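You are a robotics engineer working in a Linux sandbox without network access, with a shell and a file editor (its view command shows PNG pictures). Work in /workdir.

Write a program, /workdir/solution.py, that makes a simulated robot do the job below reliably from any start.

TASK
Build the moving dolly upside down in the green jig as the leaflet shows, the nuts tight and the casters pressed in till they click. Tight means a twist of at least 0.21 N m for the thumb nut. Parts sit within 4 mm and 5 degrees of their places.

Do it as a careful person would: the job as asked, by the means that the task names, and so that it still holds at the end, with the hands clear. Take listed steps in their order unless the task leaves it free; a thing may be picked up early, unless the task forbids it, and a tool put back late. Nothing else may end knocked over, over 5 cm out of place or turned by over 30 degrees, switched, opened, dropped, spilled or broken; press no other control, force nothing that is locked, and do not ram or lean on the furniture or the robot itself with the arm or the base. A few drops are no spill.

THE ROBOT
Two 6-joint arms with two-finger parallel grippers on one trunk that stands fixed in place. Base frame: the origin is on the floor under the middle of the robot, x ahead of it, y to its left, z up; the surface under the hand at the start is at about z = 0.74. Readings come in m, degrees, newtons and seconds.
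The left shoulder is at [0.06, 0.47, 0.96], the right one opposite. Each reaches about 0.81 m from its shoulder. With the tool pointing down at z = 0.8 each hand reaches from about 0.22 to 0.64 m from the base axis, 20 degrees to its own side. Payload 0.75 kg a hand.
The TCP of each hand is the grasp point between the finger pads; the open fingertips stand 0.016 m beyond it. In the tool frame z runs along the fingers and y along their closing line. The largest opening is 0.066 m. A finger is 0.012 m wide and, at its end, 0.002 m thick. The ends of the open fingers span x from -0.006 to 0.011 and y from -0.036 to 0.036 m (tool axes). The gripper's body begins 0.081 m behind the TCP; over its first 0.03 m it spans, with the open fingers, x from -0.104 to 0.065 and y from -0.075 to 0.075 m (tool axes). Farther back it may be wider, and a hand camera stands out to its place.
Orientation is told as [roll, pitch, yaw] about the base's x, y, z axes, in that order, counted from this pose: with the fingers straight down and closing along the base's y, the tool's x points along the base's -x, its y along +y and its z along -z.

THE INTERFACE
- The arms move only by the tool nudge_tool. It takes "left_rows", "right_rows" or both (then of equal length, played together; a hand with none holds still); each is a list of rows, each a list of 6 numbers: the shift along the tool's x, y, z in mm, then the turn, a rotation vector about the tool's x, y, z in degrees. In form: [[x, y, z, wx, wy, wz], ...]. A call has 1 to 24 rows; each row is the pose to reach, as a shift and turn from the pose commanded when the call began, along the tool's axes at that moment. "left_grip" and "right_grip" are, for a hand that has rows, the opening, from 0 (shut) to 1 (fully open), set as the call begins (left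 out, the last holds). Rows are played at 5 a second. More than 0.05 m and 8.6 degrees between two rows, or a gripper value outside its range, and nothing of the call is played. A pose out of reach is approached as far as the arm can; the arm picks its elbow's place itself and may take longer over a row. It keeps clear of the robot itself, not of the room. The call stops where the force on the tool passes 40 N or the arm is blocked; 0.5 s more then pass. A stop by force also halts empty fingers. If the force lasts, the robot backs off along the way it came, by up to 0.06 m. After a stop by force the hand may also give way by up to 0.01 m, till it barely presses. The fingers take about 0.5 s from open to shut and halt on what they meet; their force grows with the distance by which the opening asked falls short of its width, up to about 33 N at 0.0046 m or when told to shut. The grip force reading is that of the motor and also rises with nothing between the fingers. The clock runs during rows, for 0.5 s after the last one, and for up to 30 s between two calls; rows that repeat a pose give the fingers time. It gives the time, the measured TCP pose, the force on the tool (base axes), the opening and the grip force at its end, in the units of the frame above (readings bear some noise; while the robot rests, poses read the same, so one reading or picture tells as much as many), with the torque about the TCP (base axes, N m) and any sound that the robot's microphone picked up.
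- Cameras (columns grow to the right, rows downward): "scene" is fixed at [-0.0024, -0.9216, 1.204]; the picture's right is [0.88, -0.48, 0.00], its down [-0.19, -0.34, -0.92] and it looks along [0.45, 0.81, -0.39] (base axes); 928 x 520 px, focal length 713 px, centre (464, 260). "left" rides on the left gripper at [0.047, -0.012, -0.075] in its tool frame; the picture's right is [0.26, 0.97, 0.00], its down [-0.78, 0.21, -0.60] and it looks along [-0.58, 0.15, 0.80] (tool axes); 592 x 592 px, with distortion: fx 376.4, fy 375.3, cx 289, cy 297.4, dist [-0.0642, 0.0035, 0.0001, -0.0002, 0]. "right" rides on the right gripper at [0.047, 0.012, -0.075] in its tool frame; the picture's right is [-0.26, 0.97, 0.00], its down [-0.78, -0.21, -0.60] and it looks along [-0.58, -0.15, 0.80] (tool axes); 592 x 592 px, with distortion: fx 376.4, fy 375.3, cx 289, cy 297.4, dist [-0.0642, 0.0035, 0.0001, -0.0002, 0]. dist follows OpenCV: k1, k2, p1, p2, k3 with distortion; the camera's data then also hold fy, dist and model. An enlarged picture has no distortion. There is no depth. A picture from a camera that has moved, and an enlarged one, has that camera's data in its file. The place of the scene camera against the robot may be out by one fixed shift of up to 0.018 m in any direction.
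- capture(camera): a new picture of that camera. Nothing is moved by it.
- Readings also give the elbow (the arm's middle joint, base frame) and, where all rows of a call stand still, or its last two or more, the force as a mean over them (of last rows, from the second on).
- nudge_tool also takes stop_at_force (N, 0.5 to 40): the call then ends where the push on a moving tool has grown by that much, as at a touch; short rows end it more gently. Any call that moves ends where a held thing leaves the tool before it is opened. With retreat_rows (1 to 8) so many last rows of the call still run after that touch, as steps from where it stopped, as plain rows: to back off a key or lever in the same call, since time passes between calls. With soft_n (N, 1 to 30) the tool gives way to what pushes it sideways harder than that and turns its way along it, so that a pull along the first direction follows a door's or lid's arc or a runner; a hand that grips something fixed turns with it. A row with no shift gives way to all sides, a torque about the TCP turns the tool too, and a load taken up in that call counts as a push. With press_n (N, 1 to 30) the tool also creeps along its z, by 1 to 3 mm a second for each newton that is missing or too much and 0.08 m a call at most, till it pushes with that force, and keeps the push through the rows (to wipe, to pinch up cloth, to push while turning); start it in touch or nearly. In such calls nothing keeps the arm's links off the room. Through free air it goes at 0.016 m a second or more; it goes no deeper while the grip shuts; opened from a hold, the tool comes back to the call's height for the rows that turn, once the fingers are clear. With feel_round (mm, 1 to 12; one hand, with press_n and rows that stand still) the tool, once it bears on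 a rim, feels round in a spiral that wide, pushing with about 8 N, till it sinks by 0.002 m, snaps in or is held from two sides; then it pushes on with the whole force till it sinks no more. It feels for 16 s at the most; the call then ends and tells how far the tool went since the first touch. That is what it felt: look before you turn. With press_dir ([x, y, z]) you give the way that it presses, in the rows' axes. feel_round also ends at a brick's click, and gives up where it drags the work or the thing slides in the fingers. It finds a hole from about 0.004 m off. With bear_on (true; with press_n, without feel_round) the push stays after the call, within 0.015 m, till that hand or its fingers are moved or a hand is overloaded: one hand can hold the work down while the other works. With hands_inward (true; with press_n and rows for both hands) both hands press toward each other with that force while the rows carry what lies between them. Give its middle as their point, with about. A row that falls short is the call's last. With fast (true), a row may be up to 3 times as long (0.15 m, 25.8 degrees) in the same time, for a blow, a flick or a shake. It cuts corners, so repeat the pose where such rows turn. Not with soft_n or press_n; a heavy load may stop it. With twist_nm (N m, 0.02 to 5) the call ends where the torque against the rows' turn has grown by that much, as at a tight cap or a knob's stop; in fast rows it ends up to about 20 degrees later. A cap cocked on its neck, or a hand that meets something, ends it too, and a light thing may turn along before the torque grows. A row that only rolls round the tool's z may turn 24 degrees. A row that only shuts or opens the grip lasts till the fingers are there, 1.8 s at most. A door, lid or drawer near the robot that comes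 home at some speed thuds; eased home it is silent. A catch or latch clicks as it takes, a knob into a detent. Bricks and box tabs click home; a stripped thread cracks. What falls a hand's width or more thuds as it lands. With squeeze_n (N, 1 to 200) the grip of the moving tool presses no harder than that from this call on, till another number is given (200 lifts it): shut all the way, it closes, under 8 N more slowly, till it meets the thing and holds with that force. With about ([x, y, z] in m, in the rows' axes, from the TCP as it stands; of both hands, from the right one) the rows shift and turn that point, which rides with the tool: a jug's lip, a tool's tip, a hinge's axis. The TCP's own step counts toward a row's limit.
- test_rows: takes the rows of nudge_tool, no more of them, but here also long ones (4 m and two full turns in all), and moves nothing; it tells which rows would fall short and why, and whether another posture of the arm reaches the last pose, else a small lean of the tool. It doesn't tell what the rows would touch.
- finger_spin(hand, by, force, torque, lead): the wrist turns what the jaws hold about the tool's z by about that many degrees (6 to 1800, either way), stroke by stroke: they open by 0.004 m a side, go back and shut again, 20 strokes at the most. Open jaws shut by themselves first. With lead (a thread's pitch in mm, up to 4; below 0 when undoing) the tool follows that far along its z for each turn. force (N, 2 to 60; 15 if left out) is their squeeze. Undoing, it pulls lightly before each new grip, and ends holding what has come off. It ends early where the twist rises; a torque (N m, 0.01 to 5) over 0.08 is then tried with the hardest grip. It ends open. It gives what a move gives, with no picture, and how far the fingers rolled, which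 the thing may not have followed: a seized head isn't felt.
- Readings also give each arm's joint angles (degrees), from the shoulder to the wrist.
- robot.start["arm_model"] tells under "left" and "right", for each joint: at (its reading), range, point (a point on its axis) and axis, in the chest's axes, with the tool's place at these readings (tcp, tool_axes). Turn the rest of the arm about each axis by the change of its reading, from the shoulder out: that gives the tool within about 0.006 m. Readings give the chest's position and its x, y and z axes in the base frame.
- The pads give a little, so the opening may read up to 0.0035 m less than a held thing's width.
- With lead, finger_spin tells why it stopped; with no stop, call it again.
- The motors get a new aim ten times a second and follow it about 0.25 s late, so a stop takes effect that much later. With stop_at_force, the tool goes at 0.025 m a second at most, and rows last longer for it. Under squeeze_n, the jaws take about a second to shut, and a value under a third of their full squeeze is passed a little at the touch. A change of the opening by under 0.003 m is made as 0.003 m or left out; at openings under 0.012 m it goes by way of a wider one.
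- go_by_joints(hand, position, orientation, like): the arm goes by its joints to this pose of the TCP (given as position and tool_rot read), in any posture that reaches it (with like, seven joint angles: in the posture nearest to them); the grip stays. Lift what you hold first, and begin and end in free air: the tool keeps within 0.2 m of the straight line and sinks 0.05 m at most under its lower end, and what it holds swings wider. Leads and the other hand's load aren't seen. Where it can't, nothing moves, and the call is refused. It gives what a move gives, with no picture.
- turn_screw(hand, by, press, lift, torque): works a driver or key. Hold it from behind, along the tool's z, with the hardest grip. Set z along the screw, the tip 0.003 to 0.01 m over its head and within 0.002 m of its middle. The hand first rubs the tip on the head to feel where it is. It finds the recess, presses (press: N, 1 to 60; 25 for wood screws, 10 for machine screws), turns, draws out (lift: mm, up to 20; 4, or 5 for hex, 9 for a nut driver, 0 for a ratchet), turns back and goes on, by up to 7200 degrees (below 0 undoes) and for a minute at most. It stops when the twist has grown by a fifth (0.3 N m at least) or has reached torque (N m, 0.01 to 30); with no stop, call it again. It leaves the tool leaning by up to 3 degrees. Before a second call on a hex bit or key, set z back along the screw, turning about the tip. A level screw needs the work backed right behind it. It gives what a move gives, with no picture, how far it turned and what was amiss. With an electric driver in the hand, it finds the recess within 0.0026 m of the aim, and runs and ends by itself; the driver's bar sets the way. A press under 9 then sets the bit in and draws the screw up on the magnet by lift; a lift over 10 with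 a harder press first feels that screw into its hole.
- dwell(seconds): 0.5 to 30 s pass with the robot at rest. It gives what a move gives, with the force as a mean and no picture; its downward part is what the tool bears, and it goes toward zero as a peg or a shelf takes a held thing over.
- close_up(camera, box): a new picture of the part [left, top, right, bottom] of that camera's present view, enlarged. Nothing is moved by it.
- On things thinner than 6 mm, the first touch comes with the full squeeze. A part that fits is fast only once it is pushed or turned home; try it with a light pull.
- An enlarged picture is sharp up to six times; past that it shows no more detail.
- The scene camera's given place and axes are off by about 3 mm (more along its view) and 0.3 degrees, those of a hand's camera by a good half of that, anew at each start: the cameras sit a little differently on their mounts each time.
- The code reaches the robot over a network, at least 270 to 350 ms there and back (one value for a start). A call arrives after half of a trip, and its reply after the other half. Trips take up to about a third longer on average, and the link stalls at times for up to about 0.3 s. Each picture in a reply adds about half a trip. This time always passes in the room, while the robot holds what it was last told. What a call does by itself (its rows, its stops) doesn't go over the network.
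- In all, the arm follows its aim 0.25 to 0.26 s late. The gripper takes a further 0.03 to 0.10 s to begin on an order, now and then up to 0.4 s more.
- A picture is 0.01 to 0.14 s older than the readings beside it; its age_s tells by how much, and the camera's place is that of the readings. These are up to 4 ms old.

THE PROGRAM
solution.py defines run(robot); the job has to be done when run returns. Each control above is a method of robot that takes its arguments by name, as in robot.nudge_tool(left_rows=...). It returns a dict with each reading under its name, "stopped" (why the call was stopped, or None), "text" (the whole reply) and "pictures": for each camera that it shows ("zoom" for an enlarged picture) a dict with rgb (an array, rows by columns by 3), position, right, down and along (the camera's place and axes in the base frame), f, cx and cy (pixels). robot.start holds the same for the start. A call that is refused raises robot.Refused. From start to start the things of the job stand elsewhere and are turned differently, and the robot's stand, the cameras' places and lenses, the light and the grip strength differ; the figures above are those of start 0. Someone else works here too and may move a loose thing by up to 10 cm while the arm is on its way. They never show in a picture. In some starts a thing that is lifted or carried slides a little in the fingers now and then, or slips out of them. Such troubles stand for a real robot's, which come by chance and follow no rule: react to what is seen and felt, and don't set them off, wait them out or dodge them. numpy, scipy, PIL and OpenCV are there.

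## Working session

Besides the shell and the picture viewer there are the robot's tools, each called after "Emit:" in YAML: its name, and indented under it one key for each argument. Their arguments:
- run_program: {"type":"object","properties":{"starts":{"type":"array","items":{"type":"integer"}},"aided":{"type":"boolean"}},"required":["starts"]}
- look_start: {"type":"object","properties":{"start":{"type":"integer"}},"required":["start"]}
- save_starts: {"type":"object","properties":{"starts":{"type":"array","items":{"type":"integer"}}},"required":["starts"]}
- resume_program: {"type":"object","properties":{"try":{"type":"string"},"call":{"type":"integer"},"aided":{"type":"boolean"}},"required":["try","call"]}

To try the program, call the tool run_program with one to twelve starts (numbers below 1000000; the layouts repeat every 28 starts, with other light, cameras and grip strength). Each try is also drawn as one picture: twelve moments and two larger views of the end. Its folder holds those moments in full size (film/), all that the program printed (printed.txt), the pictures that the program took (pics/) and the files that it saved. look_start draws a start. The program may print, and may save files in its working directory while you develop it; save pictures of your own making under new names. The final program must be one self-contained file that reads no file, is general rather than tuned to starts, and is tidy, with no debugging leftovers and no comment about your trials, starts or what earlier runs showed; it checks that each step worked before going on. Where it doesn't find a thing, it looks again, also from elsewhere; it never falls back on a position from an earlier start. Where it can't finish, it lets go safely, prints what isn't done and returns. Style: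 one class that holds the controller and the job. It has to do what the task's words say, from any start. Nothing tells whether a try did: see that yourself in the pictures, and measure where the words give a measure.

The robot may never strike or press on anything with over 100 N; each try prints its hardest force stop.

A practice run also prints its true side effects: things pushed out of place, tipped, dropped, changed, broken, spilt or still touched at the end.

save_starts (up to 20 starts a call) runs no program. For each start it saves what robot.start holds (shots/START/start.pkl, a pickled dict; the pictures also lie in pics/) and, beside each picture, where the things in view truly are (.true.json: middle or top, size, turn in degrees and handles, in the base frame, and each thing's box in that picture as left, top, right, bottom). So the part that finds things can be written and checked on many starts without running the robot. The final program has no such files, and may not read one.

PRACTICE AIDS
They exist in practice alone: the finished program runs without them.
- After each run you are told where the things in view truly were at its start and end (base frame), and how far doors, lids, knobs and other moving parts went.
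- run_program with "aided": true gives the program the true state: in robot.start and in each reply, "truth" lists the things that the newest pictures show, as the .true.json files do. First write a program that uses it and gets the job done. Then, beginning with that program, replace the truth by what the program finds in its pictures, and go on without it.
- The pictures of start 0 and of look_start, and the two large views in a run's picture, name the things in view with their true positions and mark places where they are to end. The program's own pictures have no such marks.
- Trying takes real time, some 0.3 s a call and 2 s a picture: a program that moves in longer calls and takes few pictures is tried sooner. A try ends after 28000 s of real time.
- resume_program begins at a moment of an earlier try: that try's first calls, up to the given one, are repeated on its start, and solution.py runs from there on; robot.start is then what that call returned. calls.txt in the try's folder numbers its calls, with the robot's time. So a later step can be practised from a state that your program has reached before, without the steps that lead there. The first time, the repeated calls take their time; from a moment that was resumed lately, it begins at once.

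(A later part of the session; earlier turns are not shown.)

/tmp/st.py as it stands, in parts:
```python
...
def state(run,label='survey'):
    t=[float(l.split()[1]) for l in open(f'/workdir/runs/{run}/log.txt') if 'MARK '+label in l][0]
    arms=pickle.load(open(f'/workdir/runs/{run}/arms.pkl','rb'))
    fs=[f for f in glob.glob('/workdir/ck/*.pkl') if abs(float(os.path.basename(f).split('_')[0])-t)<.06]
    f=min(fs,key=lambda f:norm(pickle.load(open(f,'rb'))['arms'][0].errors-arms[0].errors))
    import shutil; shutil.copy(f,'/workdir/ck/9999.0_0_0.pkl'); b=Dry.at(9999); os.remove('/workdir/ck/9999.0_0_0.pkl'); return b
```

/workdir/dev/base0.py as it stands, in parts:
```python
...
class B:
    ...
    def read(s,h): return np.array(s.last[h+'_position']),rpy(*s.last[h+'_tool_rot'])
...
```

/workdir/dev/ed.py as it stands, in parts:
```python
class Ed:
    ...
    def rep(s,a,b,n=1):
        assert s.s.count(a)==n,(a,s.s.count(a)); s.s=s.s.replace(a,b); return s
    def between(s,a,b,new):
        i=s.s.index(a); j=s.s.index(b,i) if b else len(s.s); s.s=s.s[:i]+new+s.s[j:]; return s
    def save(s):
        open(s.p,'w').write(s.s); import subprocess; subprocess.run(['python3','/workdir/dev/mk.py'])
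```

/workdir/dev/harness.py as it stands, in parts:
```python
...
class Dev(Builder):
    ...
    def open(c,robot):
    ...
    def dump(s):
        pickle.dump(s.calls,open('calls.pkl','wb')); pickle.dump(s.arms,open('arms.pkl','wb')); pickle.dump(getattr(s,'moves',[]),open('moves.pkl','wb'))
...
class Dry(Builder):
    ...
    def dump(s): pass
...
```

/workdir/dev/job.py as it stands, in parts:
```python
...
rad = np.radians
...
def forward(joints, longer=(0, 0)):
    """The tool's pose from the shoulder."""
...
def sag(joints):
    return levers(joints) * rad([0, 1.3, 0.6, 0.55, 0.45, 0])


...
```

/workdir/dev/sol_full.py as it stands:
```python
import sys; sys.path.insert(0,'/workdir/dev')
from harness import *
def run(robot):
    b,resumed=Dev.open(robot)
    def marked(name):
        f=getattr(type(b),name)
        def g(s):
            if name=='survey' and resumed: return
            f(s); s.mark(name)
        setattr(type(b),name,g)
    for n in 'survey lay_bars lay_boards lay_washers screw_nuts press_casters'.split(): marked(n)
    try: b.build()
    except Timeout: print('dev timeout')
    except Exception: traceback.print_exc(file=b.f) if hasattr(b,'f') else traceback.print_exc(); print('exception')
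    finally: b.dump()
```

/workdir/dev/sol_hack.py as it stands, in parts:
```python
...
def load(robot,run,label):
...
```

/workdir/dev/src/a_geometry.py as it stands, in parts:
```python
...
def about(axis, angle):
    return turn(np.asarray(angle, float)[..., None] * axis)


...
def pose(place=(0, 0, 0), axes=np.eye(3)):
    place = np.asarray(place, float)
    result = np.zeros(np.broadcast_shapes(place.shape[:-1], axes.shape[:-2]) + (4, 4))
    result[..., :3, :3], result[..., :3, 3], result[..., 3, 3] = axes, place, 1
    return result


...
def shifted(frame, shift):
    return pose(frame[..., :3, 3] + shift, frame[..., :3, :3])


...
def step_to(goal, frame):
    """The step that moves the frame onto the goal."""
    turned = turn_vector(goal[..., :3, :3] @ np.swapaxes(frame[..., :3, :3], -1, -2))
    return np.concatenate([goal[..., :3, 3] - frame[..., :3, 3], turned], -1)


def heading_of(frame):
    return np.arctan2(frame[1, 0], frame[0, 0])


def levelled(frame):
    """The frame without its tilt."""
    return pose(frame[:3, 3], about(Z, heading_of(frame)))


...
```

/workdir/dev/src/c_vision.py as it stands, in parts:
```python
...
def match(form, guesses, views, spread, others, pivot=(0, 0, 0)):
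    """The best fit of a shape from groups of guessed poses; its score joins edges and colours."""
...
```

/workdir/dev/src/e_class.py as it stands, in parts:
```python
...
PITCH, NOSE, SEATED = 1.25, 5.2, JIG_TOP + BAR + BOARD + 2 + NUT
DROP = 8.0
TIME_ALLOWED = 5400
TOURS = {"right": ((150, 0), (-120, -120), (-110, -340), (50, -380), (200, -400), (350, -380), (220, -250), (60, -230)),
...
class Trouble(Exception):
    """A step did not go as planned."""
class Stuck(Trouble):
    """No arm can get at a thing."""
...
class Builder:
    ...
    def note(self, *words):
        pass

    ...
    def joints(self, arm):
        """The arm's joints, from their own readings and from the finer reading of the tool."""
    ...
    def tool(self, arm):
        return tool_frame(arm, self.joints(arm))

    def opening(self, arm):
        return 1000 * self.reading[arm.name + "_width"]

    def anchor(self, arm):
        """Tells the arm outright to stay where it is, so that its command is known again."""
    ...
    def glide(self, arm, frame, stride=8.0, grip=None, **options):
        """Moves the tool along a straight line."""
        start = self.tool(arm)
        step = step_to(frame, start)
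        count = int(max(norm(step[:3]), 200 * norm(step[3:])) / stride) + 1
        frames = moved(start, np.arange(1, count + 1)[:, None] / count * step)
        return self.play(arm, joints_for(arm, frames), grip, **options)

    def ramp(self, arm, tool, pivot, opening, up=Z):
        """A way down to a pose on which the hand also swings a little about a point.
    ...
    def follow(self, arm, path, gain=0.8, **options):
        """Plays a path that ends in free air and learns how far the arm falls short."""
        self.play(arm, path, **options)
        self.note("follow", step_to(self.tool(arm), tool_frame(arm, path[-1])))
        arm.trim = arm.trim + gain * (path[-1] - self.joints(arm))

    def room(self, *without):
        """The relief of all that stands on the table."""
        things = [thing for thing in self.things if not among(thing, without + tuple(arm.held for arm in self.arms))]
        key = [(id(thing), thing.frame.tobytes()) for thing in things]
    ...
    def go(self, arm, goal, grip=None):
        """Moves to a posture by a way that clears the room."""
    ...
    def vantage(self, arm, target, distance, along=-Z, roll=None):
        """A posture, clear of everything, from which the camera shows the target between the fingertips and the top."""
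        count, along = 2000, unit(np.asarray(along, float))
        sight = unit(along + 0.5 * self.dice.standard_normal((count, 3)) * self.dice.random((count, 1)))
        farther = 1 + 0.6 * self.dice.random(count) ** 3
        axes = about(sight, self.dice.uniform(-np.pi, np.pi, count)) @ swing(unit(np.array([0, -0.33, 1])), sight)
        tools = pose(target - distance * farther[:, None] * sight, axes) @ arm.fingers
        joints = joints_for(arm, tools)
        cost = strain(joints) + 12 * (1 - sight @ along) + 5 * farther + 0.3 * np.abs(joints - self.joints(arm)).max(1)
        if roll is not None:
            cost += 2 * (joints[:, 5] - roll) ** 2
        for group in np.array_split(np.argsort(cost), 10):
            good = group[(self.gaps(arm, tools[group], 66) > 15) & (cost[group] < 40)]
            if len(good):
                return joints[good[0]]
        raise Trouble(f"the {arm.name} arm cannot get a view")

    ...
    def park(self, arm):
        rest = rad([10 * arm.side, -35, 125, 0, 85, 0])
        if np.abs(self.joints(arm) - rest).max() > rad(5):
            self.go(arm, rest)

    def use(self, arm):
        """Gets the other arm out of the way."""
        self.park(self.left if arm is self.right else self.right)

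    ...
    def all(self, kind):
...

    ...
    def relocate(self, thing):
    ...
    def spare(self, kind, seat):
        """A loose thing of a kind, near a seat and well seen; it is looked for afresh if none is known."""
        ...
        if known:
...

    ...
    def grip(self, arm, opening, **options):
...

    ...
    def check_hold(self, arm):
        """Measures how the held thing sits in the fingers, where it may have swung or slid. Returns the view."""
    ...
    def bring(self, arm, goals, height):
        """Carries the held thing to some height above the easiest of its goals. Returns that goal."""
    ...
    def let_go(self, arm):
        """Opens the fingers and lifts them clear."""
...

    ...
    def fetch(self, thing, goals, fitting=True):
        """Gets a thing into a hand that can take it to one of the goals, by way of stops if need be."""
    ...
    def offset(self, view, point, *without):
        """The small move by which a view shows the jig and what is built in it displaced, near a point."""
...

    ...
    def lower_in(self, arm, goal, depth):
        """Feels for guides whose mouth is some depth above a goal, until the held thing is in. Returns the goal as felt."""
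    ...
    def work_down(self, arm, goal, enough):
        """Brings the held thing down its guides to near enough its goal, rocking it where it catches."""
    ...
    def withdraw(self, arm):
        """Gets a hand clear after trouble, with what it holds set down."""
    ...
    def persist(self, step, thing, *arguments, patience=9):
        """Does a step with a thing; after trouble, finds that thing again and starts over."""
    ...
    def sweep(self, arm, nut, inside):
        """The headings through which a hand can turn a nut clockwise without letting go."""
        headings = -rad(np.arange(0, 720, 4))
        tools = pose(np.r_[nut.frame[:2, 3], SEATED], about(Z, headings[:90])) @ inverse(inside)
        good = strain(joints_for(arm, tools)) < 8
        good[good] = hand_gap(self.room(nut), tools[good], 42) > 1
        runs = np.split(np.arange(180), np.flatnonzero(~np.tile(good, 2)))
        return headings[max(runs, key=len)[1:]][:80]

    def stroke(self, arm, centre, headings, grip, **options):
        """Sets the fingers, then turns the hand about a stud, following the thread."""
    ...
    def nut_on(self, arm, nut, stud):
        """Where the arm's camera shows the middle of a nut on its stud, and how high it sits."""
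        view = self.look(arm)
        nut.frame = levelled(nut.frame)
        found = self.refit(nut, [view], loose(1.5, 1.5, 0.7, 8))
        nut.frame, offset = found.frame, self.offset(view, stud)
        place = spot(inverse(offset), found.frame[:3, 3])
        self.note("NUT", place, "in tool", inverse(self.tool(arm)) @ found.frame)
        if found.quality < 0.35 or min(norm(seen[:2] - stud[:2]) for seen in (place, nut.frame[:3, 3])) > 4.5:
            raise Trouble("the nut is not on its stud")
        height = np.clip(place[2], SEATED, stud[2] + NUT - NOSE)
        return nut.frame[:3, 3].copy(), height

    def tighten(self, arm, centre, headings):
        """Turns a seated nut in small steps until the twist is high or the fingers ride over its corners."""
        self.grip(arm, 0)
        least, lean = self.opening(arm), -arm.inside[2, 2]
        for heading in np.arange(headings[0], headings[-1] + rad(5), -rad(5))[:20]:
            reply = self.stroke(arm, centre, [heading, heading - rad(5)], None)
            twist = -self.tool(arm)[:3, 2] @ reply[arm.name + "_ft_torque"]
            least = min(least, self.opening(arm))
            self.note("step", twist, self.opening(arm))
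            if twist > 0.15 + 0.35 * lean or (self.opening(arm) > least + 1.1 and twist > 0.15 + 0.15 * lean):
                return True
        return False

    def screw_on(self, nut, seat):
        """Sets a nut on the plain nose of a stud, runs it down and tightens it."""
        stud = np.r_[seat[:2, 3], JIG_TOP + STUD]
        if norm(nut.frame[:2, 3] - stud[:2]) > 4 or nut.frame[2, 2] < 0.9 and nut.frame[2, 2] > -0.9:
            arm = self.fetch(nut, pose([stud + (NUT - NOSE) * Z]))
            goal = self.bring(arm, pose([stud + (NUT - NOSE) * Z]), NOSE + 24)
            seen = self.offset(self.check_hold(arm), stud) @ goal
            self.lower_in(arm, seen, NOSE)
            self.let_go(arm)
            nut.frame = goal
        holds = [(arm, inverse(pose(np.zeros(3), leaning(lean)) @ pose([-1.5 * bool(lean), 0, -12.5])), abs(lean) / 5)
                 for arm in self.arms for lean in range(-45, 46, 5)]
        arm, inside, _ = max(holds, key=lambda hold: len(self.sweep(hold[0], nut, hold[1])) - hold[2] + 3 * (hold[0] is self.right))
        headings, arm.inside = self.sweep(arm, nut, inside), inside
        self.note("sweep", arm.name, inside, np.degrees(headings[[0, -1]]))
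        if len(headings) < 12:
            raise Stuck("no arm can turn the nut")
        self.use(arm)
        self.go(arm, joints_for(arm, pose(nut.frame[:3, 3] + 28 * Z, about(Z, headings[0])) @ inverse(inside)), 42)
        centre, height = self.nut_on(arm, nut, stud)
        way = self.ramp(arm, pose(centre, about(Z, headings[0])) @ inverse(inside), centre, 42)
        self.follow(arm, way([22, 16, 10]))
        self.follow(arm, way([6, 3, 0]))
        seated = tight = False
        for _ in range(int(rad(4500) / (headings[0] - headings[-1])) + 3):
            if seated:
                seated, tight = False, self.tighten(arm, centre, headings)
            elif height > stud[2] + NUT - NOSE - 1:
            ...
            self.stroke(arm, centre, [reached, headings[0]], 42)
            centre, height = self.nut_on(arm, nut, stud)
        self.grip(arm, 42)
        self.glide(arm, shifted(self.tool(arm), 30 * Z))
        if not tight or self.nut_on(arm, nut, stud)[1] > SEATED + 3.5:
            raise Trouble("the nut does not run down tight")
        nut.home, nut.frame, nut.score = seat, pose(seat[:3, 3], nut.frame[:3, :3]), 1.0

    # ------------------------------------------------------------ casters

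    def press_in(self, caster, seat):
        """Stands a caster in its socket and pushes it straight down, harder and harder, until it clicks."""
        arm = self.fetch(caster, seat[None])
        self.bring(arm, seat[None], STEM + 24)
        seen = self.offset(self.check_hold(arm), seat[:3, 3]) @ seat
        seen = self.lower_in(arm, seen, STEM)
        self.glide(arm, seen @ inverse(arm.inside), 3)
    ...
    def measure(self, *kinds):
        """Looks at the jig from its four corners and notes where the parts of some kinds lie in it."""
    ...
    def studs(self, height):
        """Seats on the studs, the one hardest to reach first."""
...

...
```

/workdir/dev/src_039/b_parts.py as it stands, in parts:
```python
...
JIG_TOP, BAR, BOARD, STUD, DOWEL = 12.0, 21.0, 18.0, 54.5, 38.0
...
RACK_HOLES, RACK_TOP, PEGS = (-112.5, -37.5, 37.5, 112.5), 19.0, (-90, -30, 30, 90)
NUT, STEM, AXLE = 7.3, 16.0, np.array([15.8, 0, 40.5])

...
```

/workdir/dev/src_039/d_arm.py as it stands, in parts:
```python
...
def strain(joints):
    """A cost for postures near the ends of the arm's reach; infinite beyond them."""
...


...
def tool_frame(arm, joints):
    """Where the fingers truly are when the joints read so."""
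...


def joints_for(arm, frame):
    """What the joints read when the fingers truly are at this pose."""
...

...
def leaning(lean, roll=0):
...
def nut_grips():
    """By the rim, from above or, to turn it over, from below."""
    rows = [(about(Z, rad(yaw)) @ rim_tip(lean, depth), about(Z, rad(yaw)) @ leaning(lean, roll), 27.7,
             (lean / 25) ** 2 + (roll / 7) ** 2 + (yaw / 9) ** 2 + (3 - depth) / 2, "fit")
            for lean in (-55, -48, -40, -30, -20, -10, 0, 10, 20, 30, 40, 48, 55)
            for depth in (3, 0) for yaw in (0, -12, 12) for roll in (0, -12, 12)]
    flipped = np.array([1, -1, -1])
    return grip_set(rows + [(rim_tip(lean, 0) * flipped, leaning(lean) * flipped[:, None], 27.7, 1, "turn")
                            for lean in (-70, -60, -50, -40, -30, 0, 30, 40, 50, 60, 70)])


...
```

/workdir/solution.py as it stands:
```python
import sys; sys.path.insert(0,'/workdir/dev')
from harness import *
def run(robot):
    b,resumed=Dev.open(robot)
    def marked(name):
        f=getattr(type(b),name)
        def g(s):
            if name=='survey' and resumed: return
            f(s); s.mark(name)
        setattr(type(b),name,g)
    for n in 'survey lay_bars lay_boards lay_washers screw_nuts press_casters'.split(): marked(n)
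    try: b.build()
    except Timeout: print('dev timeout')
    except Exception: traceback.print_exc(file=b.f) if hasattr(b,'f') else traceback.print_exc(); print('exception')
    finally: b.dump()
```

```bash
cd /workdir/dev; python3 - <<'E'
import pickle,numpy as np,glob
from harness import *
allm=[]
for f in sorted(glob.glob('/workdir/runs/03[59]*/moves.pkl')):
    M=pickle.load(open(f,'rb')); out=[]
    for n,a,cmd,q in M:
        d=np.degrees(q-sag(q)-cmd[-1])
        # long moves that end high
        if len(cmd)>6 and forward(q)[2,3]>-220+75 and np.abs(cmd[-1]-cmd[0])[:3].max()>rad(4):
            allm.append(d)
            if np.abs(d[:3]).max()>1.6: out.append('%d%s%s'%(n,a[0],d[:3].round(1)))
    print(f.split('/')[-2],len(out),' '.join(out[:7]))
allm=np.abs(np.array(allm)); print(len(allm),np.percentile(allm,[50,90,99,99.7],axis=0))
E
```

```text
035_start29 8 296r[ 0.2 -1.   1.6] 337r[-0.2 -1.5  1.9] 395r[ 0.2 -1.5  2. ] 430l[-0.3 -1.3  1.8] 442l[-0.3 -1.5  2.2] 443l[ 0.3 -1.4  1.9] 492r[-0.  -0.7  1.7]
035_start31 1 378l[ -7.4 -20.6  41.2]
035_start34 2 266l[-0.3  0.3  1.8] 282l[-0.2 -1.7  2.4]
035_start35 1 482l[-18.5 -12.   22.7]
035_start36 1 221r[ 0.2 -0.9  1.8]
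035_start38 0 
035_start39 1 440r[ 0.4 -1.3  2. ]
035_start42 3 6r[ 0.2  1.1 -1.6] 482l[-0.2 -1.3  1.6] 510l[ 0.2 -1.6  2.3]
035_start43 27 577l[ 0.3 -1.4  1.9] 580l[ 0.2 -1.4  2.1] 612l[-0.3 -1.7  0.8] 624l[-0.4 -2.1  1.9] 627l[-0.5 -2.2  2.1] 630l[-0.5 -2.4  2.6] 645l[-0.6 -1.7  1.2]
035_start47 6 350l[ 0.3  0.4 -1.9] 379l[-0.4  0.8 -2.3] 392l[-0.5 -5.   9.2] 601r[ 1.8  0.4 -0.7] 691r[ 0.3  0.7 -2.9] 705r[ 0.5  2.4 -2.2]
035_start51 2 501l[ 0.1 -1.5  2. ] 509l[ 0.3 -1.4  2.1]
035_start52 0 
039_start26 6 182r[-0.2 -1.2  1.8] 535l[-0.2 -1.4  1.8] 538l[-0.2 -1.4  2. ] 571l[-0.3 -1.3  1.8] 575l[ -1.4 -10.8  21.5] 605r[-0.6  1.3 -3.6]
039_start27 0 
039_start28 0 
039_start30 1 391l[ 0.3 -1.5  2. ]
039_start32 1 349l[ 0.3  0.8 -2.7]
039_start33 1 416l[-0.2 -1.5  1.9]
039_start37 9 273r[ 0.1 -1.4  2.3] 353r[-0.  -0.9  1.7] 370l[ 0.2 -1.3  1.8] 375l[-0.2 -1.4  2. ] 382l[ 0.4 -1.3  2. ] 388l[ 0.4 -1.3  1.8] 442r[ 0.6 -1.6  2.8]
039_start40 3 399l[ 0.1  0.2 -2. ] 420l[ 0.3  0.  -2. ] 508r[-0.1  1.4 -1.6]
039_start41 25 403l[-0.4 -0.9 -1.7] 449l[-11.8 -23.7  46.9] 483l[-0.3  1.9  0.9] 517l[-18.2 -16.6  31.6] 532r[ 0.  -0.  -1.7] 537r[-0.6  0.1 -1.9] 540r[-0.1  0.8 -2.3]
039_start44 13 221l[ 0.6 -1.3  1.8] 367l[-0.2 -2.6  2.2] 368l[ 0.2 -3.9  3.6] 371l[ 0.  -1.6  1.4] 382l[-0.  -2.6  1.4] 408l[ 0.1 -2.3  0.5] 425l[-18.3  -5.    2.1]
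039_start45 5 139r[ 0.1  1.6 -1.6] 644l[ 0.3 -1.3  2. ] 674l[ 0.4 -1.4  2. ] 893l[ 0.5 -1.5  1.9] 1119l[ 0.3 -1.2  1.6]
039_start46 4 443l[-19.   -9.7  18.9] 622l[ 0.3 -1.8  2.4] 629r[ 0.3 -1.2  1.7] 915l[-0.1 -1.8  2.1]
3543 [[ 0.27  0.61  0.46  0.14  0.2   0.32]
 [ 0.49  1.07  0.99  0.37  0.54  0.69]
 [ 1.03  1.88  2.73  0.77  1.23  1.2 ]
 [ 4.33  6.78 12.79  2.19 10.51 11.5 ]]
```

```bash
cd /workdir/dev; python3 - <<'E'
import re,glob,numpy as np
A=[]
for f in sorted(glob.glob('/workdir/runs/03[59]*/log.txt')):
    out=[]
    for l in open(f):
        m=re.match(r' *(\d+) .* follow \[(\S+) (\S+) (\S+) ',l)
        if m:
            v=np.array(list(map(float,m.groups()[1:]))); A.append(np.linalg.norm(v))
            if A[-1]>7: out.append(m.group(1)+str(v))
    if out: print(f.split('/')[-2],*out[:8])
print(len(A),np.percentile(A,[50,90,99]))
E
grep -c "out of reach" ../runs/03[59]*/log.txt | grep -v ":0"; grep -h -o ">> .*" ../runs/03[59]*/log.txt | sed -E 's/[0-9]+(\.[0-9]+)?/N/g' | cut -c1-140 | sort | uniq -c | sort -rn | head -20
```

```text
035_start29 691[-2.4  1.9 -8.1] 715[-2.4 -0.7 -7.1]
035_start31 624[-2.4  1.1 -8.7]
035_start38 625[-2.4  1.  -7. ]
035_start39 271[ 6.8 -1.  10.4]
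035_start47 642[-3.5  0.5 -6.8] 667[1.1 5.3 6.3] 709[ -3.3   2.4 -10.3] 710[2.1 2.7 8. ]
035_start51 462[ 5.  -1.2  8.1]
039_start30 724[ 3.1 -1.2  8.1] 725[-4.   0.7 -9.7]
039_start40 349[-0.9 -2.4 -9. ] 350[0.6 2.1 8.3] 826[-1.9 -2.4 -8.4]
039_start41 365[-0.1 -1.6 -8.5] 506[ 0.4  3.7 -6.2] 588[-1.3  2.8 -7.3] 644[  4.1  12.6 -10.9] 645[ 6.3 10.3 -1.7] 650[ 7.9 10.2 -2.8] 651[8.7 9.2 3.3] 654[ 8.6  8.5 -0.7]
039_start44 384[-0.2 -0.4 17.2] 393[ 0.6 -2.  15. ] 401[ 0.7 -2.7 12.5] 410[-1.6 -2.8 17. ] 422[-0.9  0.1 16.2] 423[ 1.2 -1.7 13.1] 721[ 0.8  2.9 -7.1]
039_start45 324[ 8.2  0.3 16.2] 880[-2.5 -0.7 -6.7] 931[ 1.3  4.2 12.2]
3760 [1.356466   3.39705755 7.03833575]
     80 >> nudge_tool heard: snap
     59 >> nudge_tool stopped in row N (right hand): the torque grew by the amount asked; the commanded pose is now the measured one
     29 >> nudge_tool stopped in row N (left hand): the torque grew by the amount asked; the commanded pose is now the measured one
     12 >> nudge_tool stopped in row N (right hand): the held thing left the tool; the commanded pose is now the measured one
      9 >> nudge_tool stopped in row N (left hand): the force on the tool passed its limit at N N (the readings are from after the stop); the comman
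      3 >> nudge_tool stopped in row N (left hand): the held thing left the tool; the commanded pose is now the measured one
      2 >> nudge_tool stopped in row N (left hand): the arm was blocked; the commanded pose is now the measured one
```

```bash
cd /workdir/dev; python3 - <<'E'
import pickle,numpy as np,glob
np.set_printoptions(precision=1,suppress=True)
for f in sorted(glob.glob('/workdir/runs/039*/calls.pkl'))[2:9]:
    C=pickle.load(open(f,'rb'))
    for i,(n,c,k,r) in enumerate(C):
        if c=='nudge_tool' and r['stopped'] and 'twist_nm' in k:
            a='left' if 'left_rows' in k else 'right'
            P=lambda j:np.array(C[j][3][a+'_position'])*1000
            print(f.split('/')[-2],n,a,r['stopped'][30:45],'stop-before',P(i)-P(i-1),'anchor',P(i+1)-P(i),'next',P(i+2)-P(i-1))
E
```

```text
Traceback (most recent call last):
  File "<stdin>", line 9, in <module>
  File "<stdin>", line 8, in <lambda>
KeyError: 'left_position'
```

```bash
cd /workdir/dev; python3 - <<'E'
import pickle,numpy as np,glob
np.set_printoptions(precision=1,suppress=True)
for f in sorted(glob.glob('/workdir/runs/039*/calls.pkl'))[2:9]:
    C=[c for c in pickle.load(open(f,'rb')) if c[1]!='capture']
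    for i,(n,c,k,r) in enumerate(C):
        if c=='nudge_tool' and r['stopped'] and 'twist_nm' in k:
            a='left' if 'left_rows' in k else 'right'
            P=lambda j:np.array(C[j][3][a+'_position'])*1000
            print(f.split('/')[-2],n,a,r['stopped'][30:45],'stop-before',P(i)-P(i-1),'anchor',P(i+1)-P(i),'next',P(i+2)-P(i-1))
E
```

```text
039_start28 436 left  the torque gre stop-before [6.7 4.5 3.9] anchor [-0.1  0.1  0.1] next [ 0.6  0.2 -0.1]
039_start28 493 right : the torque gr stop-before [-1.3  1.1 -0.8] anchor [0.1 0.1 0. ] next [-1.2 -0.7 -0.8]
039_start28 543 right : the torque gr stop-before [ 1.5  1.2 -0.8] anchor [0.1 0.  0. ] next [ 0.4  0.  -1.8]
039_start28 596 right : the torque gr stop-before [ 1.4 -0.4 -0.6] anchor [0. 0. 0.] next [ 0.4  0.4 -0.6]
039_start30 426 left  the torque gre stop-before [ -4.9   3.7 -11.1] anchor [0.1 0.  0. ] next [-2.6  1.1 -5.4]
039_start30 453 left the torque grew stop-before [-1.1 -1.6  1.1] anchor [-0.2  0.1 -0.2] next [ 2.7 -4.6  4.8]
039_start30 502 right : the torque gr stop-before [ 1.2  0.7 -0.3] anchor [ 0.1  0.  -0.1] next [0.9 1.3 1.1]
039_start30 551 right : the torque gr stop-before [-1.4  5.4 -0.4] anchor [0.  0.1 0. ] next [-3.5  1.3 -2.1]
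039_start30 601 right : the torque gr stop-before [-1.2  2.4 -0.8] anchor [0.1 0.  0. ] next [-1.   0.4 -1.6]
039_start32 381 left  the torque gre stop-before [ 9.7  9.5 -2.8] anchor [-0.3  0.2  0. ] next [-1.6 -0.6 -1.7]
039_start32 431 right : the torque gr stop-before [-0.4  0.8 -0.9] anchor [-0.1  0.   0. ] next [ 5.3 -3.1 -1.4]
039_start32 478 right : the torque gr stop-before [-0.9  1.1 -1.2] anchor [0.  0.  0.1] next [-3.6 -1.8 -3.5]
039_start32 532 right : the torque gr stop-before [ 0.  -0.3 -1. ] anchor [0.1 0.  0. ] next [ 1.4 -0.1 -0.6]
039_start33 437 left the torque grew stop-before [-1.8  4.1 -0.7] anchor [ 0.   0.  -0.2] next [-1.4  1.  -0.3]
039_start33 488 right : the torque gr stop-before [ 0.5  0.9 -0.9] anchor [-0.3 -0.4  0.1] next [-1.7 -4.2 -4.4]
039_start33 537 right : the torque gr stop-before [ 0.   2.3 -0.8] anchor [-0.1  0.   0. ] next [ 0.6  0.9 -0.7]
039_start33 591 right : the torque gr stop-before [ 0.3  0.6 -0.9] anchor [0. 0. 0.] next [ 0.3  0.8 -0.5]
039_start37 414 left  the torque gre stop-before [8.1 7.4 2.3] anchor [-0.2  0.   0.1] next [ 0.9 -1.   1.4]
039_start37 464 right : the torque gr stop-before [ 0.   1.1 -0.4] anchor [ 0.1  0.  -0.1] next [3.  2.7 4.7]
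039_start37 513 right : the torque gr stop-before [ 0.7 -0.1 -0.8] anchor [0. 0. 0.] next [1.8 1.6 1.5]
039_start37 565 right : the torque gr stop-before [-0.2 -0.1 -1.1] anchor [0. 0. 0.] next [-0.6  0.  -0.6]
039_start40 446 left  the torque gre stop-before [-1.7  4.9 -7.3] anchor [ 0.1 -0.3  0.1] next [-1.1  2.6 -1.8]
039_start40 489 left the torque grew stop-before [-2.9  0.9 -0.7] anchor [ 0.   0.1 -0.3] next [-0.1 -0.3  1.9]
039_start40 539 right : the torque gr stop-before [ 2.   1.6 -0.4] anchor [-0.1  0.   0. ] next [ 0.5 -1.7 -6.5]
039_start40 591 right : the torque gr stop-before [-0.3  0.4 -0.7] anchor [0.  0.  0.1] next [-0.3 -0.1 -1.8]
039_start40 649 right  the torque gre stop-before [7.6 1.4 1. ] anchor [0.5 0.1 0.1] next [1.7 0.6 0.4]
039_start41 402 left  the force on t stop-before [ 8.9  3.7 17.1] anchor [0.  0.3 4.8] next [1.  1.3 1.4]
039_start41 448 left  the torque gre stop-before [7.3 5.6 5.9] anchor [-0.1 -0.1  0. ] next [ 0.2 -1.9  0.2]
039_start41 516 left the torque grew stop-before [2.  3.9 3.9] anchor [ 0.  -0.1  0.2] next [-1.3 -0.4 -0.1]
039_start41 557 left the torque grew stop-before [0.8 3.9 3.7] anchor [ 0.3 -0.6  0.3] next [-1.6 -1.4 -1.2]
039_start41 598 left the torque grew stop-before [2.  4.3 3.4] anchor [ 0.  -0.2  0.1] next [-2.  -3.2  0.2]
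039_start41 618 left  the torque gre stop-before [11.4 -6.8 10.8] anchor [ 0.4 -0.9  1. ] next [-1.6 -1.1 -3.2]
```

```bash
cd /workdir/dev; W=150 ./lg 039_start30 | awk '$1>=346 && $1<=372' | grep -v offset | cut -c1-150; python3 t12.py 039_start30 348 358;  python3 t12.py 039_start26 508 512
```

```text
346 657s held nut 27.40 0.78 165 <77.3 99.2 70.6 | 0.1 0.1 0.1> [-0.0 -0.0 0.0 | 0.08 -0.01 0.19]
346 657s over [-0.6 -1.3 0.7 | 0.08 0.23 0.08]
346 657s tap [-0.24 -0.41 -0.  ] [-0.6  -1.24] 4.52 0.00
348 661s sweep left <1.5 0.0 12.5 | 180.0 -40.0 180.0> [-344. -460.]
351 672s refit nut 0.78 234 <78.8 98.6 69.1 | -0.0 -0.2 -0.6> [1.6 -1.9 0.5 | -0.03 -0.22 -0.63]
351 672s NUT [77.13 99.64 68.54] in tool <17.4 -1.7 34.9 | 166.8 -37.9 -159.1>
352 674s follow [0.1 1.8 0.7 | -0.14 0.15 0.33]
353 676s follow [1.9 -0.8 2.3 | 0.00 -0.32 -0.36]
356 686s refit nut 0.20 219 <82.9 103.8 68.7 | 0.3 -3.5 4.5> [4.1 5.2 0.1 | 0.41 -3.49 5.12]
356 686s NUT [ 82.92 103.8   68.74] in tool <-4.5 3.7 12.4 | 170.9 -35.5 -165.5>
356 686s TROUBLE the nut is not on its stud
366 712s near nut 0.76 <78.4 99.3 69.7 | 0.0 -0.5 23.7>
366 712s sweep left <1.5 0.0 12.5 | 180.0 -35.0 180.0> [-348. -460.]
369 723s refit nut 0.79 228 <79.8 98.3 68.5 | 0.0 -0.2 23.5> [1.4 -1.1 -1.1 | 0.08 -0.14 -0.19]
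369 723s NUT [77.8  99.38 68.22] in tool <15.8 -1.0 38.8 | -172.0 -34.0 165.6>
370 725s follow [1.0 0.5 1.8 | -0.43 -0.24 0.05]
371 727s follow [0.0 1.5 -0.9 | 0.37 0.03 0.19]
039_start30
348 nudge 0 grip None F [ 0.2 -0.9  0.3] T [-0.4  0.  -0.4] q [-10.3 -35.5 125.    0.1  85.1   0.1] p [ 249.9  504.2 1042.3] w 63.6 
349 nudge 0 grip None F [-0.2 -0.2 -0.1] T [-0.3  0.1  0. ] q [-10.3 -35.5 125.    0.1  85.1   0.1] p [ 249.9  504.2 1042.3] w 63.6 
350 nudge 21 grip 0.64 F [-12.6  20.1   1.2] T [ 0.1  1.1 -0.9] q [ 55.7  65.2  30.8 -42.   75.7  75.1] p [521.9  23.2 851.7] w 41.4 
352 nudge 4 grip None F [-8.3 12.4  2.6] T [0.8 1.5 0.1] q [ 54.9  66.   31.6 -40.2  73.6  76.3] p [525.   24.1 834.8] w 41.4 
353 nudge 4 grip None F [0.8 1.  2.5] T [ 0.2  1.4 -0.2] q [ 55.5  69.5  27.3 -42.4  75.1  75.5] p [526.5  21.1 826.7] w 41.4 
354 nudge 20 grip 0.0 F [-8.   4.7  4.3] T [-1.4 -1.8  1.5] q [ 33.7  65.7  34.7  37.   70.4 -83. ] p [522.9  25.2 814.8] w 26.3 
355 nudge 19 grip 0.64 F [1.4 1.1 0.9] T [ 0.3 -0.2 -1.5] q [ 55.5  70.3  26.7 -42.3  75.5  75.9] p [525.4  22.3 820.2] w 42.2 
357 nudge 2 grip 0.79 F [  8.  -11.8  -0.9] T [ 1.  -0.2  0.2] q [ 55.6  70.   27.5 -42.1  75.   76.3] p [523.6  21.2 818.7] w 52.2 
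358 nudge 9 grip None F [ 12.3 -17.1  -4.3] T [ 0.3 -0.8 -1.3] q [ 58.8  61.3  36.2 -42.3  77.7  78.5] p [489.5  14.  863.8] w 52.2 
039_start26
508 nudge 0 grip None F [-0.6 -0.8  0.1] T [-0.2 -0.2 -0.2] q [ -9.8 -35.7 124.9  -0.2  85.4   0.3] p [ 249.4  503.6 1043.7] w 63.8 
509 nudge 0 grip None F [-0.7 -0.3  1.1] T [-0.2 -0.2  0.3] q [ -9.8 -35.7 124.9  -0.2  85.4   0.3] p [ 249.4  503.6 1043.7] w 63.8 
510 nudge 21 grip 0.64 F [0.6 1.4 0.1] T [-0.7  0.8  0.3] q [ 53.1  66.4  19.1 -26.3  81.8  75.7] p [514.8  11.2 874.9] w 41.8 stopped in row 21 (l
511 go_by 0 grip None F [-13.2  17.3   6.1] T [-1.4 -0.4  0.5] q [ 53.1  65.9  16.7 -26.3  83.1  75.2] p [516.    9.5 893.5] w 41.8 
512 nudge 21 grip None F [ 6.5 -1.7  3.6] T [ 0.6 -0.1  1.2] q [ -9.7 -35.2 124.9   0.   84.8   0.3] p [ 252.3  503.  1042.4] w 41.8 
```

```bash
cd /workdir/dev; python3 - <<'E'
import pickle,numpy as np,glob,re
from harness import *
for f in sorted(glob.glob('/workdir/runs/039*/moves.pkl')):
    M=pickle.load(open(f,'rb')); out=[]
    C={n:(k,r) for n,c,k,r in pickle.load(open(f.replace('moves','calls'),'rb'))}
    for n,a,cmd,q in M:
        e=np.degrees(cmd[:,2])
        if e.min()<25 and 'lead' not in C[n][0] and 'fast' not in C[n][0]: out.append('%d%s:%.0f/%.0f/%.0f'%(n,a[0],e[0],e.min(),e[-1]))
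    print(f.split('/')[-2],len(out),' '.join(out[:16]))
E
```

```text
039_start26 1 512l:19/19/125
039_start27 0 
039_start28 0 
039_start30 0 
039_start32 1 3l:16/16/125
039_start33 0 
039_start37 1 625l:14/14/25
039_start40 0 
039_start41 10 508l:27/24/26 511l:23/14/14 512l:14/14/29 589l:27/25/25 590l:23/21/22 592l:22/22/22 593l:18/14/14 594l:14/14/29 666l:29/19/19 668l:24/24/57
039_start44 10 363l:64/21/24 370l:23/23/23 371l:25/24/24 420l:55/24/24 423l:22/21/21 425l:21/20/20 428l:23/23/23 431l:20/20/20 432l:15/14/14 433l:18/18/125
039_start45 1 3l:21/21/125
039_start46 0 
```

```bash
cd /workdir/dev; cat > e1.py <<'E'
from ed import Ed
e=Ed('e_class.py')
e.rep('''        self.note("follow", step_to(self.tool(arm), tool_frame(arm, path[-1])))
''','''        self.note("follow", step_to(self.tool(arm), tool_frame(arm, path[-1])))
        if norm(step_to(self.tool(arm), tool_frame(arm, path[-1]))[:3]) > 12:
            self.anchor(arm)
            arm.trim = np.zeros(6)
            self.glide(arm, tool_frame(arm, path[-1]), 4)
''')
e.rep('''        """The headings through which a hand can turn a nut clockwise without letting go."""''','''        """The headings through which a hand can turn a nut clockwise without letting go.

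        The elbow stays well bent, for a stretched arm's friction reads as a force and stops it.
        """''')
e.rep('''        good = strain(joints_for(arm, tools)) < 8
''','''        joints = joints_for(arm, tools)
        good = (strain(joints) < 8) & (joints[:, 2] > rad(48))
''')
e.rep("for seen in (place, nut.frame[:3, 3])) > 4.5:","for seen in (place, nut.frame[:3, 3])) > ON_STUD:")
e.rep('''DROP = 8.0
''','''DROP, ON_STUD = 8.0, 9.0
''')
e.between('''    def tighten(''','''    # ------------------------------------------------------------ casters''','''    def tighten(self, arm, centre, headings):
        """Turns a seated nut in small steps until the twist is high or the fingers ride over its corners.

        Returns whether it is tight; it gives up if the fingers begin to walk off the nut.
        """
        self.grip(arm, 0)
        least, twist, lean = self.opening(arm), 0.0, -arm.inside[2, 2]
        for heading in np.arange(headings[0], headings[-1] + rad(5), -rad(5))[:16]:
            reply = self.stroke(arm, centre, [heading, heading - rad(5)], None)
            twist = max(twist, -self.tool(arm)[:3, 2] @ reply[arm.name + "_ft_torque"])
            least = min(least, self.opening(arm))
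            self.note("step", -self.tool(arm)[:3, 2] @ reply[arm.name + "_ft_torque"], self.opening(arm))
            if least < FLATS - 2.5:
                break
            if twist > 0.15 + 0.35 * lean or (self.opening(arm) > least + 1.1 and twist > 0.15 + 0.15 * lean):
                return True
        return False

    def start_nut(self, nut, stud):
        """Sets a nut on the plain nose of a stud."""
        start = pose([stud + (NUT - NOSE) * Z])
        arm = self.fetch(nut, start)
        goal = self.bring(arm, start, NOSE + 24)
        self.lower_in(arm, self.offset(self.check_hold(arm), stud) @ goal, NOSE)
        self.let_go(arm)
        nut.frame = goal

    def reach_round(self, nut, stud):
        """Gets the open fingers of the better arm round a nut. Returns the arm, its headings and what it sees."""
        holds = [(arm, inverse(pose(np.zeros(3), leaning(lean)) @ pose([-1.5 * bool(lean), 0, -12.5])), abs(lean) / 2.5)
                 for arm in self.arms for lean in range(-45, 46, 5)]
        arm, inside, _ = max(holds, key=lambda hold: len(self.sweep(hold[0], nut, hold[1])) - hold[2])
        headings, arm.inside = self.sweep(arm, nut, inside), inside
        self.note("sweep", arm.name, inside, np.degrees(headings[[0, -1]]))
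        if len(headings) < 12:
            raise Stuck("no arm can turn the nut")
        self.use(arm)
        self.go(arm, joints_for(arm, pose(nut.frame[:3, 3] + 28 * Z, about(Z, headings[0])) @ inverse(inside)), 42)
        centre, height = self.nut_on(arm, nut, stud)
        way = self.ramp(arm, pose(centre, about(Z, headings[0])) @ inverse(inside), centre, 42)
        self.follow(arm, way([22, 16, 10]))
        self.follow(arm, way([6, 3, 0]))
        return arm, headings, centre, height

    def rock_down(self, arm, nut, seat):
        """Works the dolly back into the jig by a tight nut, should it have ridden up on a guide."""
        arm.held, arm.width, arm.inside = nut, FLATS, inverse(self.tool(arm)) @ nut.frame
        try:
            self.check_hold(arm)
            self.work_down(arm, pose(seat[:3, 3], levelled(nut.frame)[:3, :3]), 3)
        finally:
            arm.held = None

    def screw_on(self, nut, seat):
        """Starts a nut on a stud, runs it down and tightens it."""
        stud = np.r_[seat[:2, 3], JIG_TOP + STUD]
        if norm(nut.frame[:2, 3] - stud[:2]) > ON_STUD or abs(nut.frame[2, 2]) < 0.9:
            self.start_nut(nut, stud)
        arm, headings, centre, height = self.reach_round(nut, stud)
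        seated = tight = False
        for _ in range(int(rad(4500) / (headings[0] - headings[-1])) + 3):
            if seated:
                seated, tight = False, self.tighten(arm, centre, headings)
            elif height > stud[2] + NUT - NOSE - 1:
                seated = self.stroke(arm, centre - 2 * Z, headings, 0, lead=0.8, twist_nm=0.3)["stopped"]
            else:
                seated = self.stroke(arm, centre, headings, 0, twist_nm=0.3 if height > SEATED + 2 else 0.18)["stopped"]
            if tight:
                break
            reached = headings[np.cos(headings - heading_of(self.tool(arm) @ arm.inside)).argmax()]
            lower = max(height - PITCH * (headings[0] - reached) / (2 * np.pi), SEATED)
            nut.frame = shifted(nut.frame, (lower - height) * Z)
            self.stroke(arm, centre, [reached, headings[0]], 42)
            centre, height = self.nut_on(arm, nut, stud)
        if tight and height > SEATED + 3.5:
            self.rock_down(arm, nut, seat)
        self.grip(arm, 42)
        self.glide(arm, shifted(self.tool(arm), 30 * Z))
        if not tight or self.nut_on(arm, nut, stud)[1] > SEATED + 3.5:
            raise Trouble("the nut does not run down tight")
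        nut.home, nut.frame, nut.score = seat, pose(seat[:3, 3], nut.frame[:3, :3]), 1.0

''')
e.save()
Ed('b_parts.py').rep("NUT, STEM, AXLE = 7.3, 16.0,","NUT, FLATS, STEM, AXLE = 7.3, 27.7, 16.0,").save()
Ed('d_arm.py').rep("leaning(lean, roll), 27.7,","leaning(lean, roll), FLATS,").rep("flipped[:, None], 27.7,","flipped[:, None], FLATS,").save()
E
PYTHONPATH=. python3 e1.py; cat sol_hack.py; cat > t15.py <<'E'
import sys; sys.path.insert(0,'/workdir/dev')
from st import *
for run in ('039_start41','039_start44','039_start26','039_start30','039_start40','039_start46','035_start36'):
    b=state(run,'lay_washers'); nut=b.all('nut')[0]; out=[]
    for seat in b.studs(SEATED):
        nut.frame=seat
        holds = [(arm, inverse(pose(np.zeros(3), leaning(lean)) @ pose([-1.5 * bool(lean), 0, -12.5])), abs(lean) / 2.5,lean)
                 for arm in b.arms for lean in range(-45, 46, 5)]
        arm, inside, _,lean = max(holds, key=lambda hold: len(b.sweep(hold[0], nut, hold[1])) - hold[2])
        h=b.sweep(arm,nut,inside); q=np.degrees(joints_for(arm,pose(seat[:3,3],about(Z,h))@inverse(inside)))
        out.append('%s %d %d sh%.0f el%.0f'%(arm.name,lean,4*len(h),q[:,1].max(),q[:,2].min()))
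    print(run,' | '.join(out))
E
python3 t15.py
```

```text
import sys; sys.path.insert(0,'/workdir/dev')
from harness import *
import glob
def P(s):
    x=list(map(float,s.replace('|','').split())); return pose(x[:3],Rotation.from_euler('xyz',x[3:],degrees=True).as_matrix())
def load(robot,run,label):
    t=[float(l.split()[1]) for l in open(f'/workdir/runs/{run}/log.txt') if 'MARK '+label in l][0]
    arms=pickle.load(open(f'/workdir/runs/{run}/arms.pkl','rb'))
    fs=[f for f in glob.glob('/workdir/ck/*.pkl') if abs(float(os.path.basename(f).split('_')[0])-t)<.06]
    f=min(fs,key=lambda f:norm(pickle.load(open(f,'rb'))['arms'][0].errors-arms[0].errors))
    s=Dev.__new__(Dev); s.robot=robot; s.reading=robot.start; s.f=open('log.txt','w',buffering=1); s.t0=time.process_time(); s.calls=[]; s.rooms=[]; s.waiting=()
    vars(s).update(pickle.load(open(f,'rb')))
    for t in s.things:
        if t.kind in FORMS: t.form=FORMS[t.kind]
    for a in s.arms: s.anchor(a)
    return s
def nearest(b,kind,p): return min(b.all(kind),key=lambda t:norm(t.frame[:2,3]-p))
def run(robot):
    if robot.start['t']>270:
        b=load(robot,'035_start34','survey')
        r=nearest(b,'rail',[-45,-236]); r.frame=r.home=pose([0,-100,12])
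        nearest(b,'caster',[-82,-160]).frame=P('40.7 -320.9 19.7 | 0.4 0.7 0.6')
        s=b.all('slat')[0]; s.frame=P('-6.7 -123.9 103.1 | 0.1 1.9 179.3'); s.score=0
    else:
        b=load(robot,'035_start52','survey')
        r=nearest(b,'rail',[-30,-205]); r.frame=r.home=pose([0,-100,12])
        s=b.all('slat')[0]; s.frame=P('185.6 64.6 -0.6 | -0.2 -0.2 90.9'); s.score=.77
    Dev.limit=700
    try:
        for a in b.arms: b.withdraw(a)
        b.mount('slat',pose([0,0,JIG_TOP]),b.lay,7.7)
        for a in b.arms: b.park(a)
    except Timeout: print('dev timeout')
    except Exception: traceback.print_exc(file=b.f); print('exception')
    finally: b.dump()
039_start41 left -35 108 sh59 el48 | left 0 320 sh47 el65 | right 0 320 sh52 el55 | right 0 320 sh28 el99
039_start44 left -40 116 sh59 el49 | left 0 320 sh46 el66 | right 0 320 sh49 el61 | right 0 320 sh27 el101
039_start26 left -40 116 sh60 el49 | left 0 320 sh46 el65 | right 0 320 sh49 el60 | right 0 320 sh27 el101
039_start30 left -40 100 sh60 el49 | left 0 320 sh50 el59 | right 0 320 sh49 el61 | right 0 320 sh27 el101
039_start40 left -40 100 sh59 el49 | left 0 320 sh49 el60 | right 0 320 sh49 el60 | right 0 320 sh27 el101
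039_start46 left -40 108 sh60 el49 | left 0 320 sh48 el62 | right 0 320 sh50 el58 | right 0 320 sh28 el100
035_start36 left -40 104 sh60 el49 | left 0 320 sh48 el61 | right 0 320 sh51 el57 | right 0 320 sh28 el100
```

```bash
cd /workdir/dev; sed -i 's|abs(lean) / 2.5|(lean / 10) ** 2|' src/e_class.py t15.py; python3 mk.py; python3 t15.py; for r in 41 44 40 30 26; do W=100 ./lg 039_start$r "MARK"; done; grep -n "NUT" ../runs/039_start41/log.txt | sed -n 9,10p
```

```text
039_start41 left -35 108 sh59 el48 | left 0 320 sh47 el65 | right 0 320 sh52 el55 | right 0 320 sh28 el99
039_start44 left -30 100 sh57 el49 | left 0 320 sh46 el66 | right 0 320 sh49 el61 | right 0 320 sh27 el101
039_start26 left -30 100 sh58 el49 | left 0 320 sh46 el65 | right 0 320 sh49 el60 | right 0 320 sh27 el101
039_start30 left -35 92 sh59 el48 | left 0 320 sh50 el59 | right 0 320 sh49 el61 | right 0 320 sh27 el101
039_start40 left -35 92 sh59 el49 | left 0 320 sh49 el60 | right 0 320 sh49 el60 | right 0 320 sh27 el101
039_start46 left -35 100 sh58 el49 | left 0 320 sh48 el62 | right 0 320 sh50 el58 | right 0 320 sh28 el100
035_start36 left -30 84 sh58 el49 | left 0 320 sh48 el61 | right 0 320 sh51 el57 | right 0 320 sh28 el100
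67 141s MARK survey call 67
166 336s MARK lay_bars call 166
266 553s MARK lay_boards call 266
350 716s MARK lay_washers call 350
66 138s MARK survey call 66
183 388s MARK lay_bars call 183
263 557s MARK lay_boards call 263
343 707s MARK lay_washers call 343
696 1627s MARK screw_nuts call 696
862 1983s MARK press_casters call 862
66 139s MARK survey call 66
167 336s MARK lay_bars call 167
248 516s MARK lay_boards call 248
334 677s MARK lay_washers call 334
671 1544s MARK screw_nuts call 671
915 2076s MARK press_casters call 915
66 135s MARK survey call 66
155 306s MARK lay_bars call 155
237 468s MARK lay_boards call 237
328 627s MARK lay_washers call 328
622 1381s MARK screw_nuts call 622
876 1923s MARK press_casters call 876
217 546s MARK survey call 217
313 743s MARK lay_bars call 313
395 920s MARK lay_boards call 395
492 1102s MARK lay_washers call 492
750 1839s MARK screw_nuts call 750
995 2392s MARK press_casters call 995
405: 418  905.1 c71 NUT [ 79.63 101.7   72.62] in tool <19.4 0.8 34.6 | 157.4 -31.7 -142.4>
410: 423  920.4 c71 NUT [ 80.48 100.6   72.37] in tool <1.1 -1.0 13.4 | 163.6 -35.0 -153.7>
```

```bash
cd /workdir/dev; python3 - <<'E'
s=open('sol_hack.py').read()
s=s[:s.index('def run(robot)')]+'''def run(robot):
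    b=load(robot,'039_start41','lay_washers')
    seat=b.studs(SEATED)[0]
    nut=b.spare('nut',seat); nut.frame=P('79.9 101.7 65.8 | 1.0 -2.3 -14.0'); nut.score=0
    Dev.limit=1500
    try:
        for a in b.arms: b.withdraw(a)
        b.relocate(nut)
        b.persist(b.screw_on,nut,seat)
        b.note('DONE')
        b.measure('rail','board','nut')
        for a in b.arms: b.park(a)
    except Timeout: print('dev timeout')
    except Exception: traceback.print_exc(file=b.f); print('exception')
    finally: b.dump()
'''
open('sol_hack.py','w').write(s)
s=open('sol_full.py').read()
s=s.replace("if name=='survey' and resumed: return","if resumed and (name=='survey' or all(t.home is not None for t in s.all(dict(lay_bars='rail',lay_boards='board',lay_washers='washer',screw_nuts='nut',press_casters='caster')[name]))): return")
open('sol_full.py','w').write(s)
E
cp sol_hack.py ../solution.py; sed -n 403,408p ../runs/039_start41/calls.txt | cut -c1-100
```

```text
403 861.9 s go_by_joints
404 867.4 s nudge_tool
405 867.7 s capture
406 869.5 s nudge_tool
407 872.3 s nudge_tool
408 877.5 s nudge_tool
```

Emit:
resume_program:
  try: "039_start41"
  call: 405

```text
start 41: the program ran to its end; ended at 1223 s after 139 calls; force stops 1, the hardest at 40 N; side effects: none; picture: runs/040_start41/film.png
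truly, at the start (base frame, m): middle slat middle [0.617, -0.112, 0.759], turned 1.0 degrees; carpeted rail middle [0.403, -0.299, 0.767], turned -92.0 degrees; long board middle [0.448, 0.128, 0.749], turned 0.0 degrees; carpeted rail middle [0.436, 0.31, 0.767], turned -83.0 degrees; long board middle [0.502, 0.223, 0.749], turned -2.0 degrees; washer middle [0.36, -0.493, 0.757], turned -90.0 degrees; washer middle [0.42, -0.493, 0.757], turned -90.0 degrees; washer middle [0.462, -0.493, 0.753], turned -96.0 degrees; washer middle [0.54, -0.493, 0.757], turned -88.0 degrees; thumb nut middle [0.618, -0.457, 0.747], turned -90.0 degrees; caster middle [0.299, -0.137, 0.755], turned -37.0 degrees; thumb nut middle [0.579, -0.282, 0.747], turned -76.0 degrees; caster middle [0.561, -0.355, 0.755], turned 75.0 degrees; thumb nut middle [0.378, -0.453, 0.747], turned 60.0 degrees; caster middle [0.256, -0.454, 0.755], turned 18.0 degrees; thumb nut middle [0.684, -0.336, 0.747], turned -66.0 degrees
truly, at the end (base frame, m): middle slat middle [0.444, -0.077, 0.771], turned 90.0 degrees; carpeted rail middle [0.444, -0.177, 0.779], turned -90.0 degrees; long board middle [0.522, -0.077, 0.783], turned -90.0 degrees; carpeted rail middle [0.446, 0.022, 0.779], turned 90.0 degrees; long board middle [0.366, -0.077, 0.783], turned -90.0 degrees; washer middle [0.367, 0.022, 0.793], turned 118.0 degrees; washer middle [0.366, -0.177, 0.793], turned -47.0 degrees; washer middle [0.522, -0.176, 0.793], turned 23.0 degrees; washer middle [0.523, 0.023, 0.793], turned -118.0 degrees; thumb nut middle [0.618, -0.457, 0.747], turned -90.0 degrees; caster middle [0.299, -0.137, 0.755], turned -37.0 degrees; thumb nut middle [0.524, 0.022, 0.801], turned 171.0 degrees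; caster middle [0.561, -0.355, 0.755], turned 75.0 degrees; thumb nut middle [0.378, -0.453, 0.747], turned 60.0 degrees; caster middle [0.256, -0.454, 0.755], turned 18.0 degrees; thumb nut middle [0.684, -0.336, 0.747], turned -66.0 degrees
```

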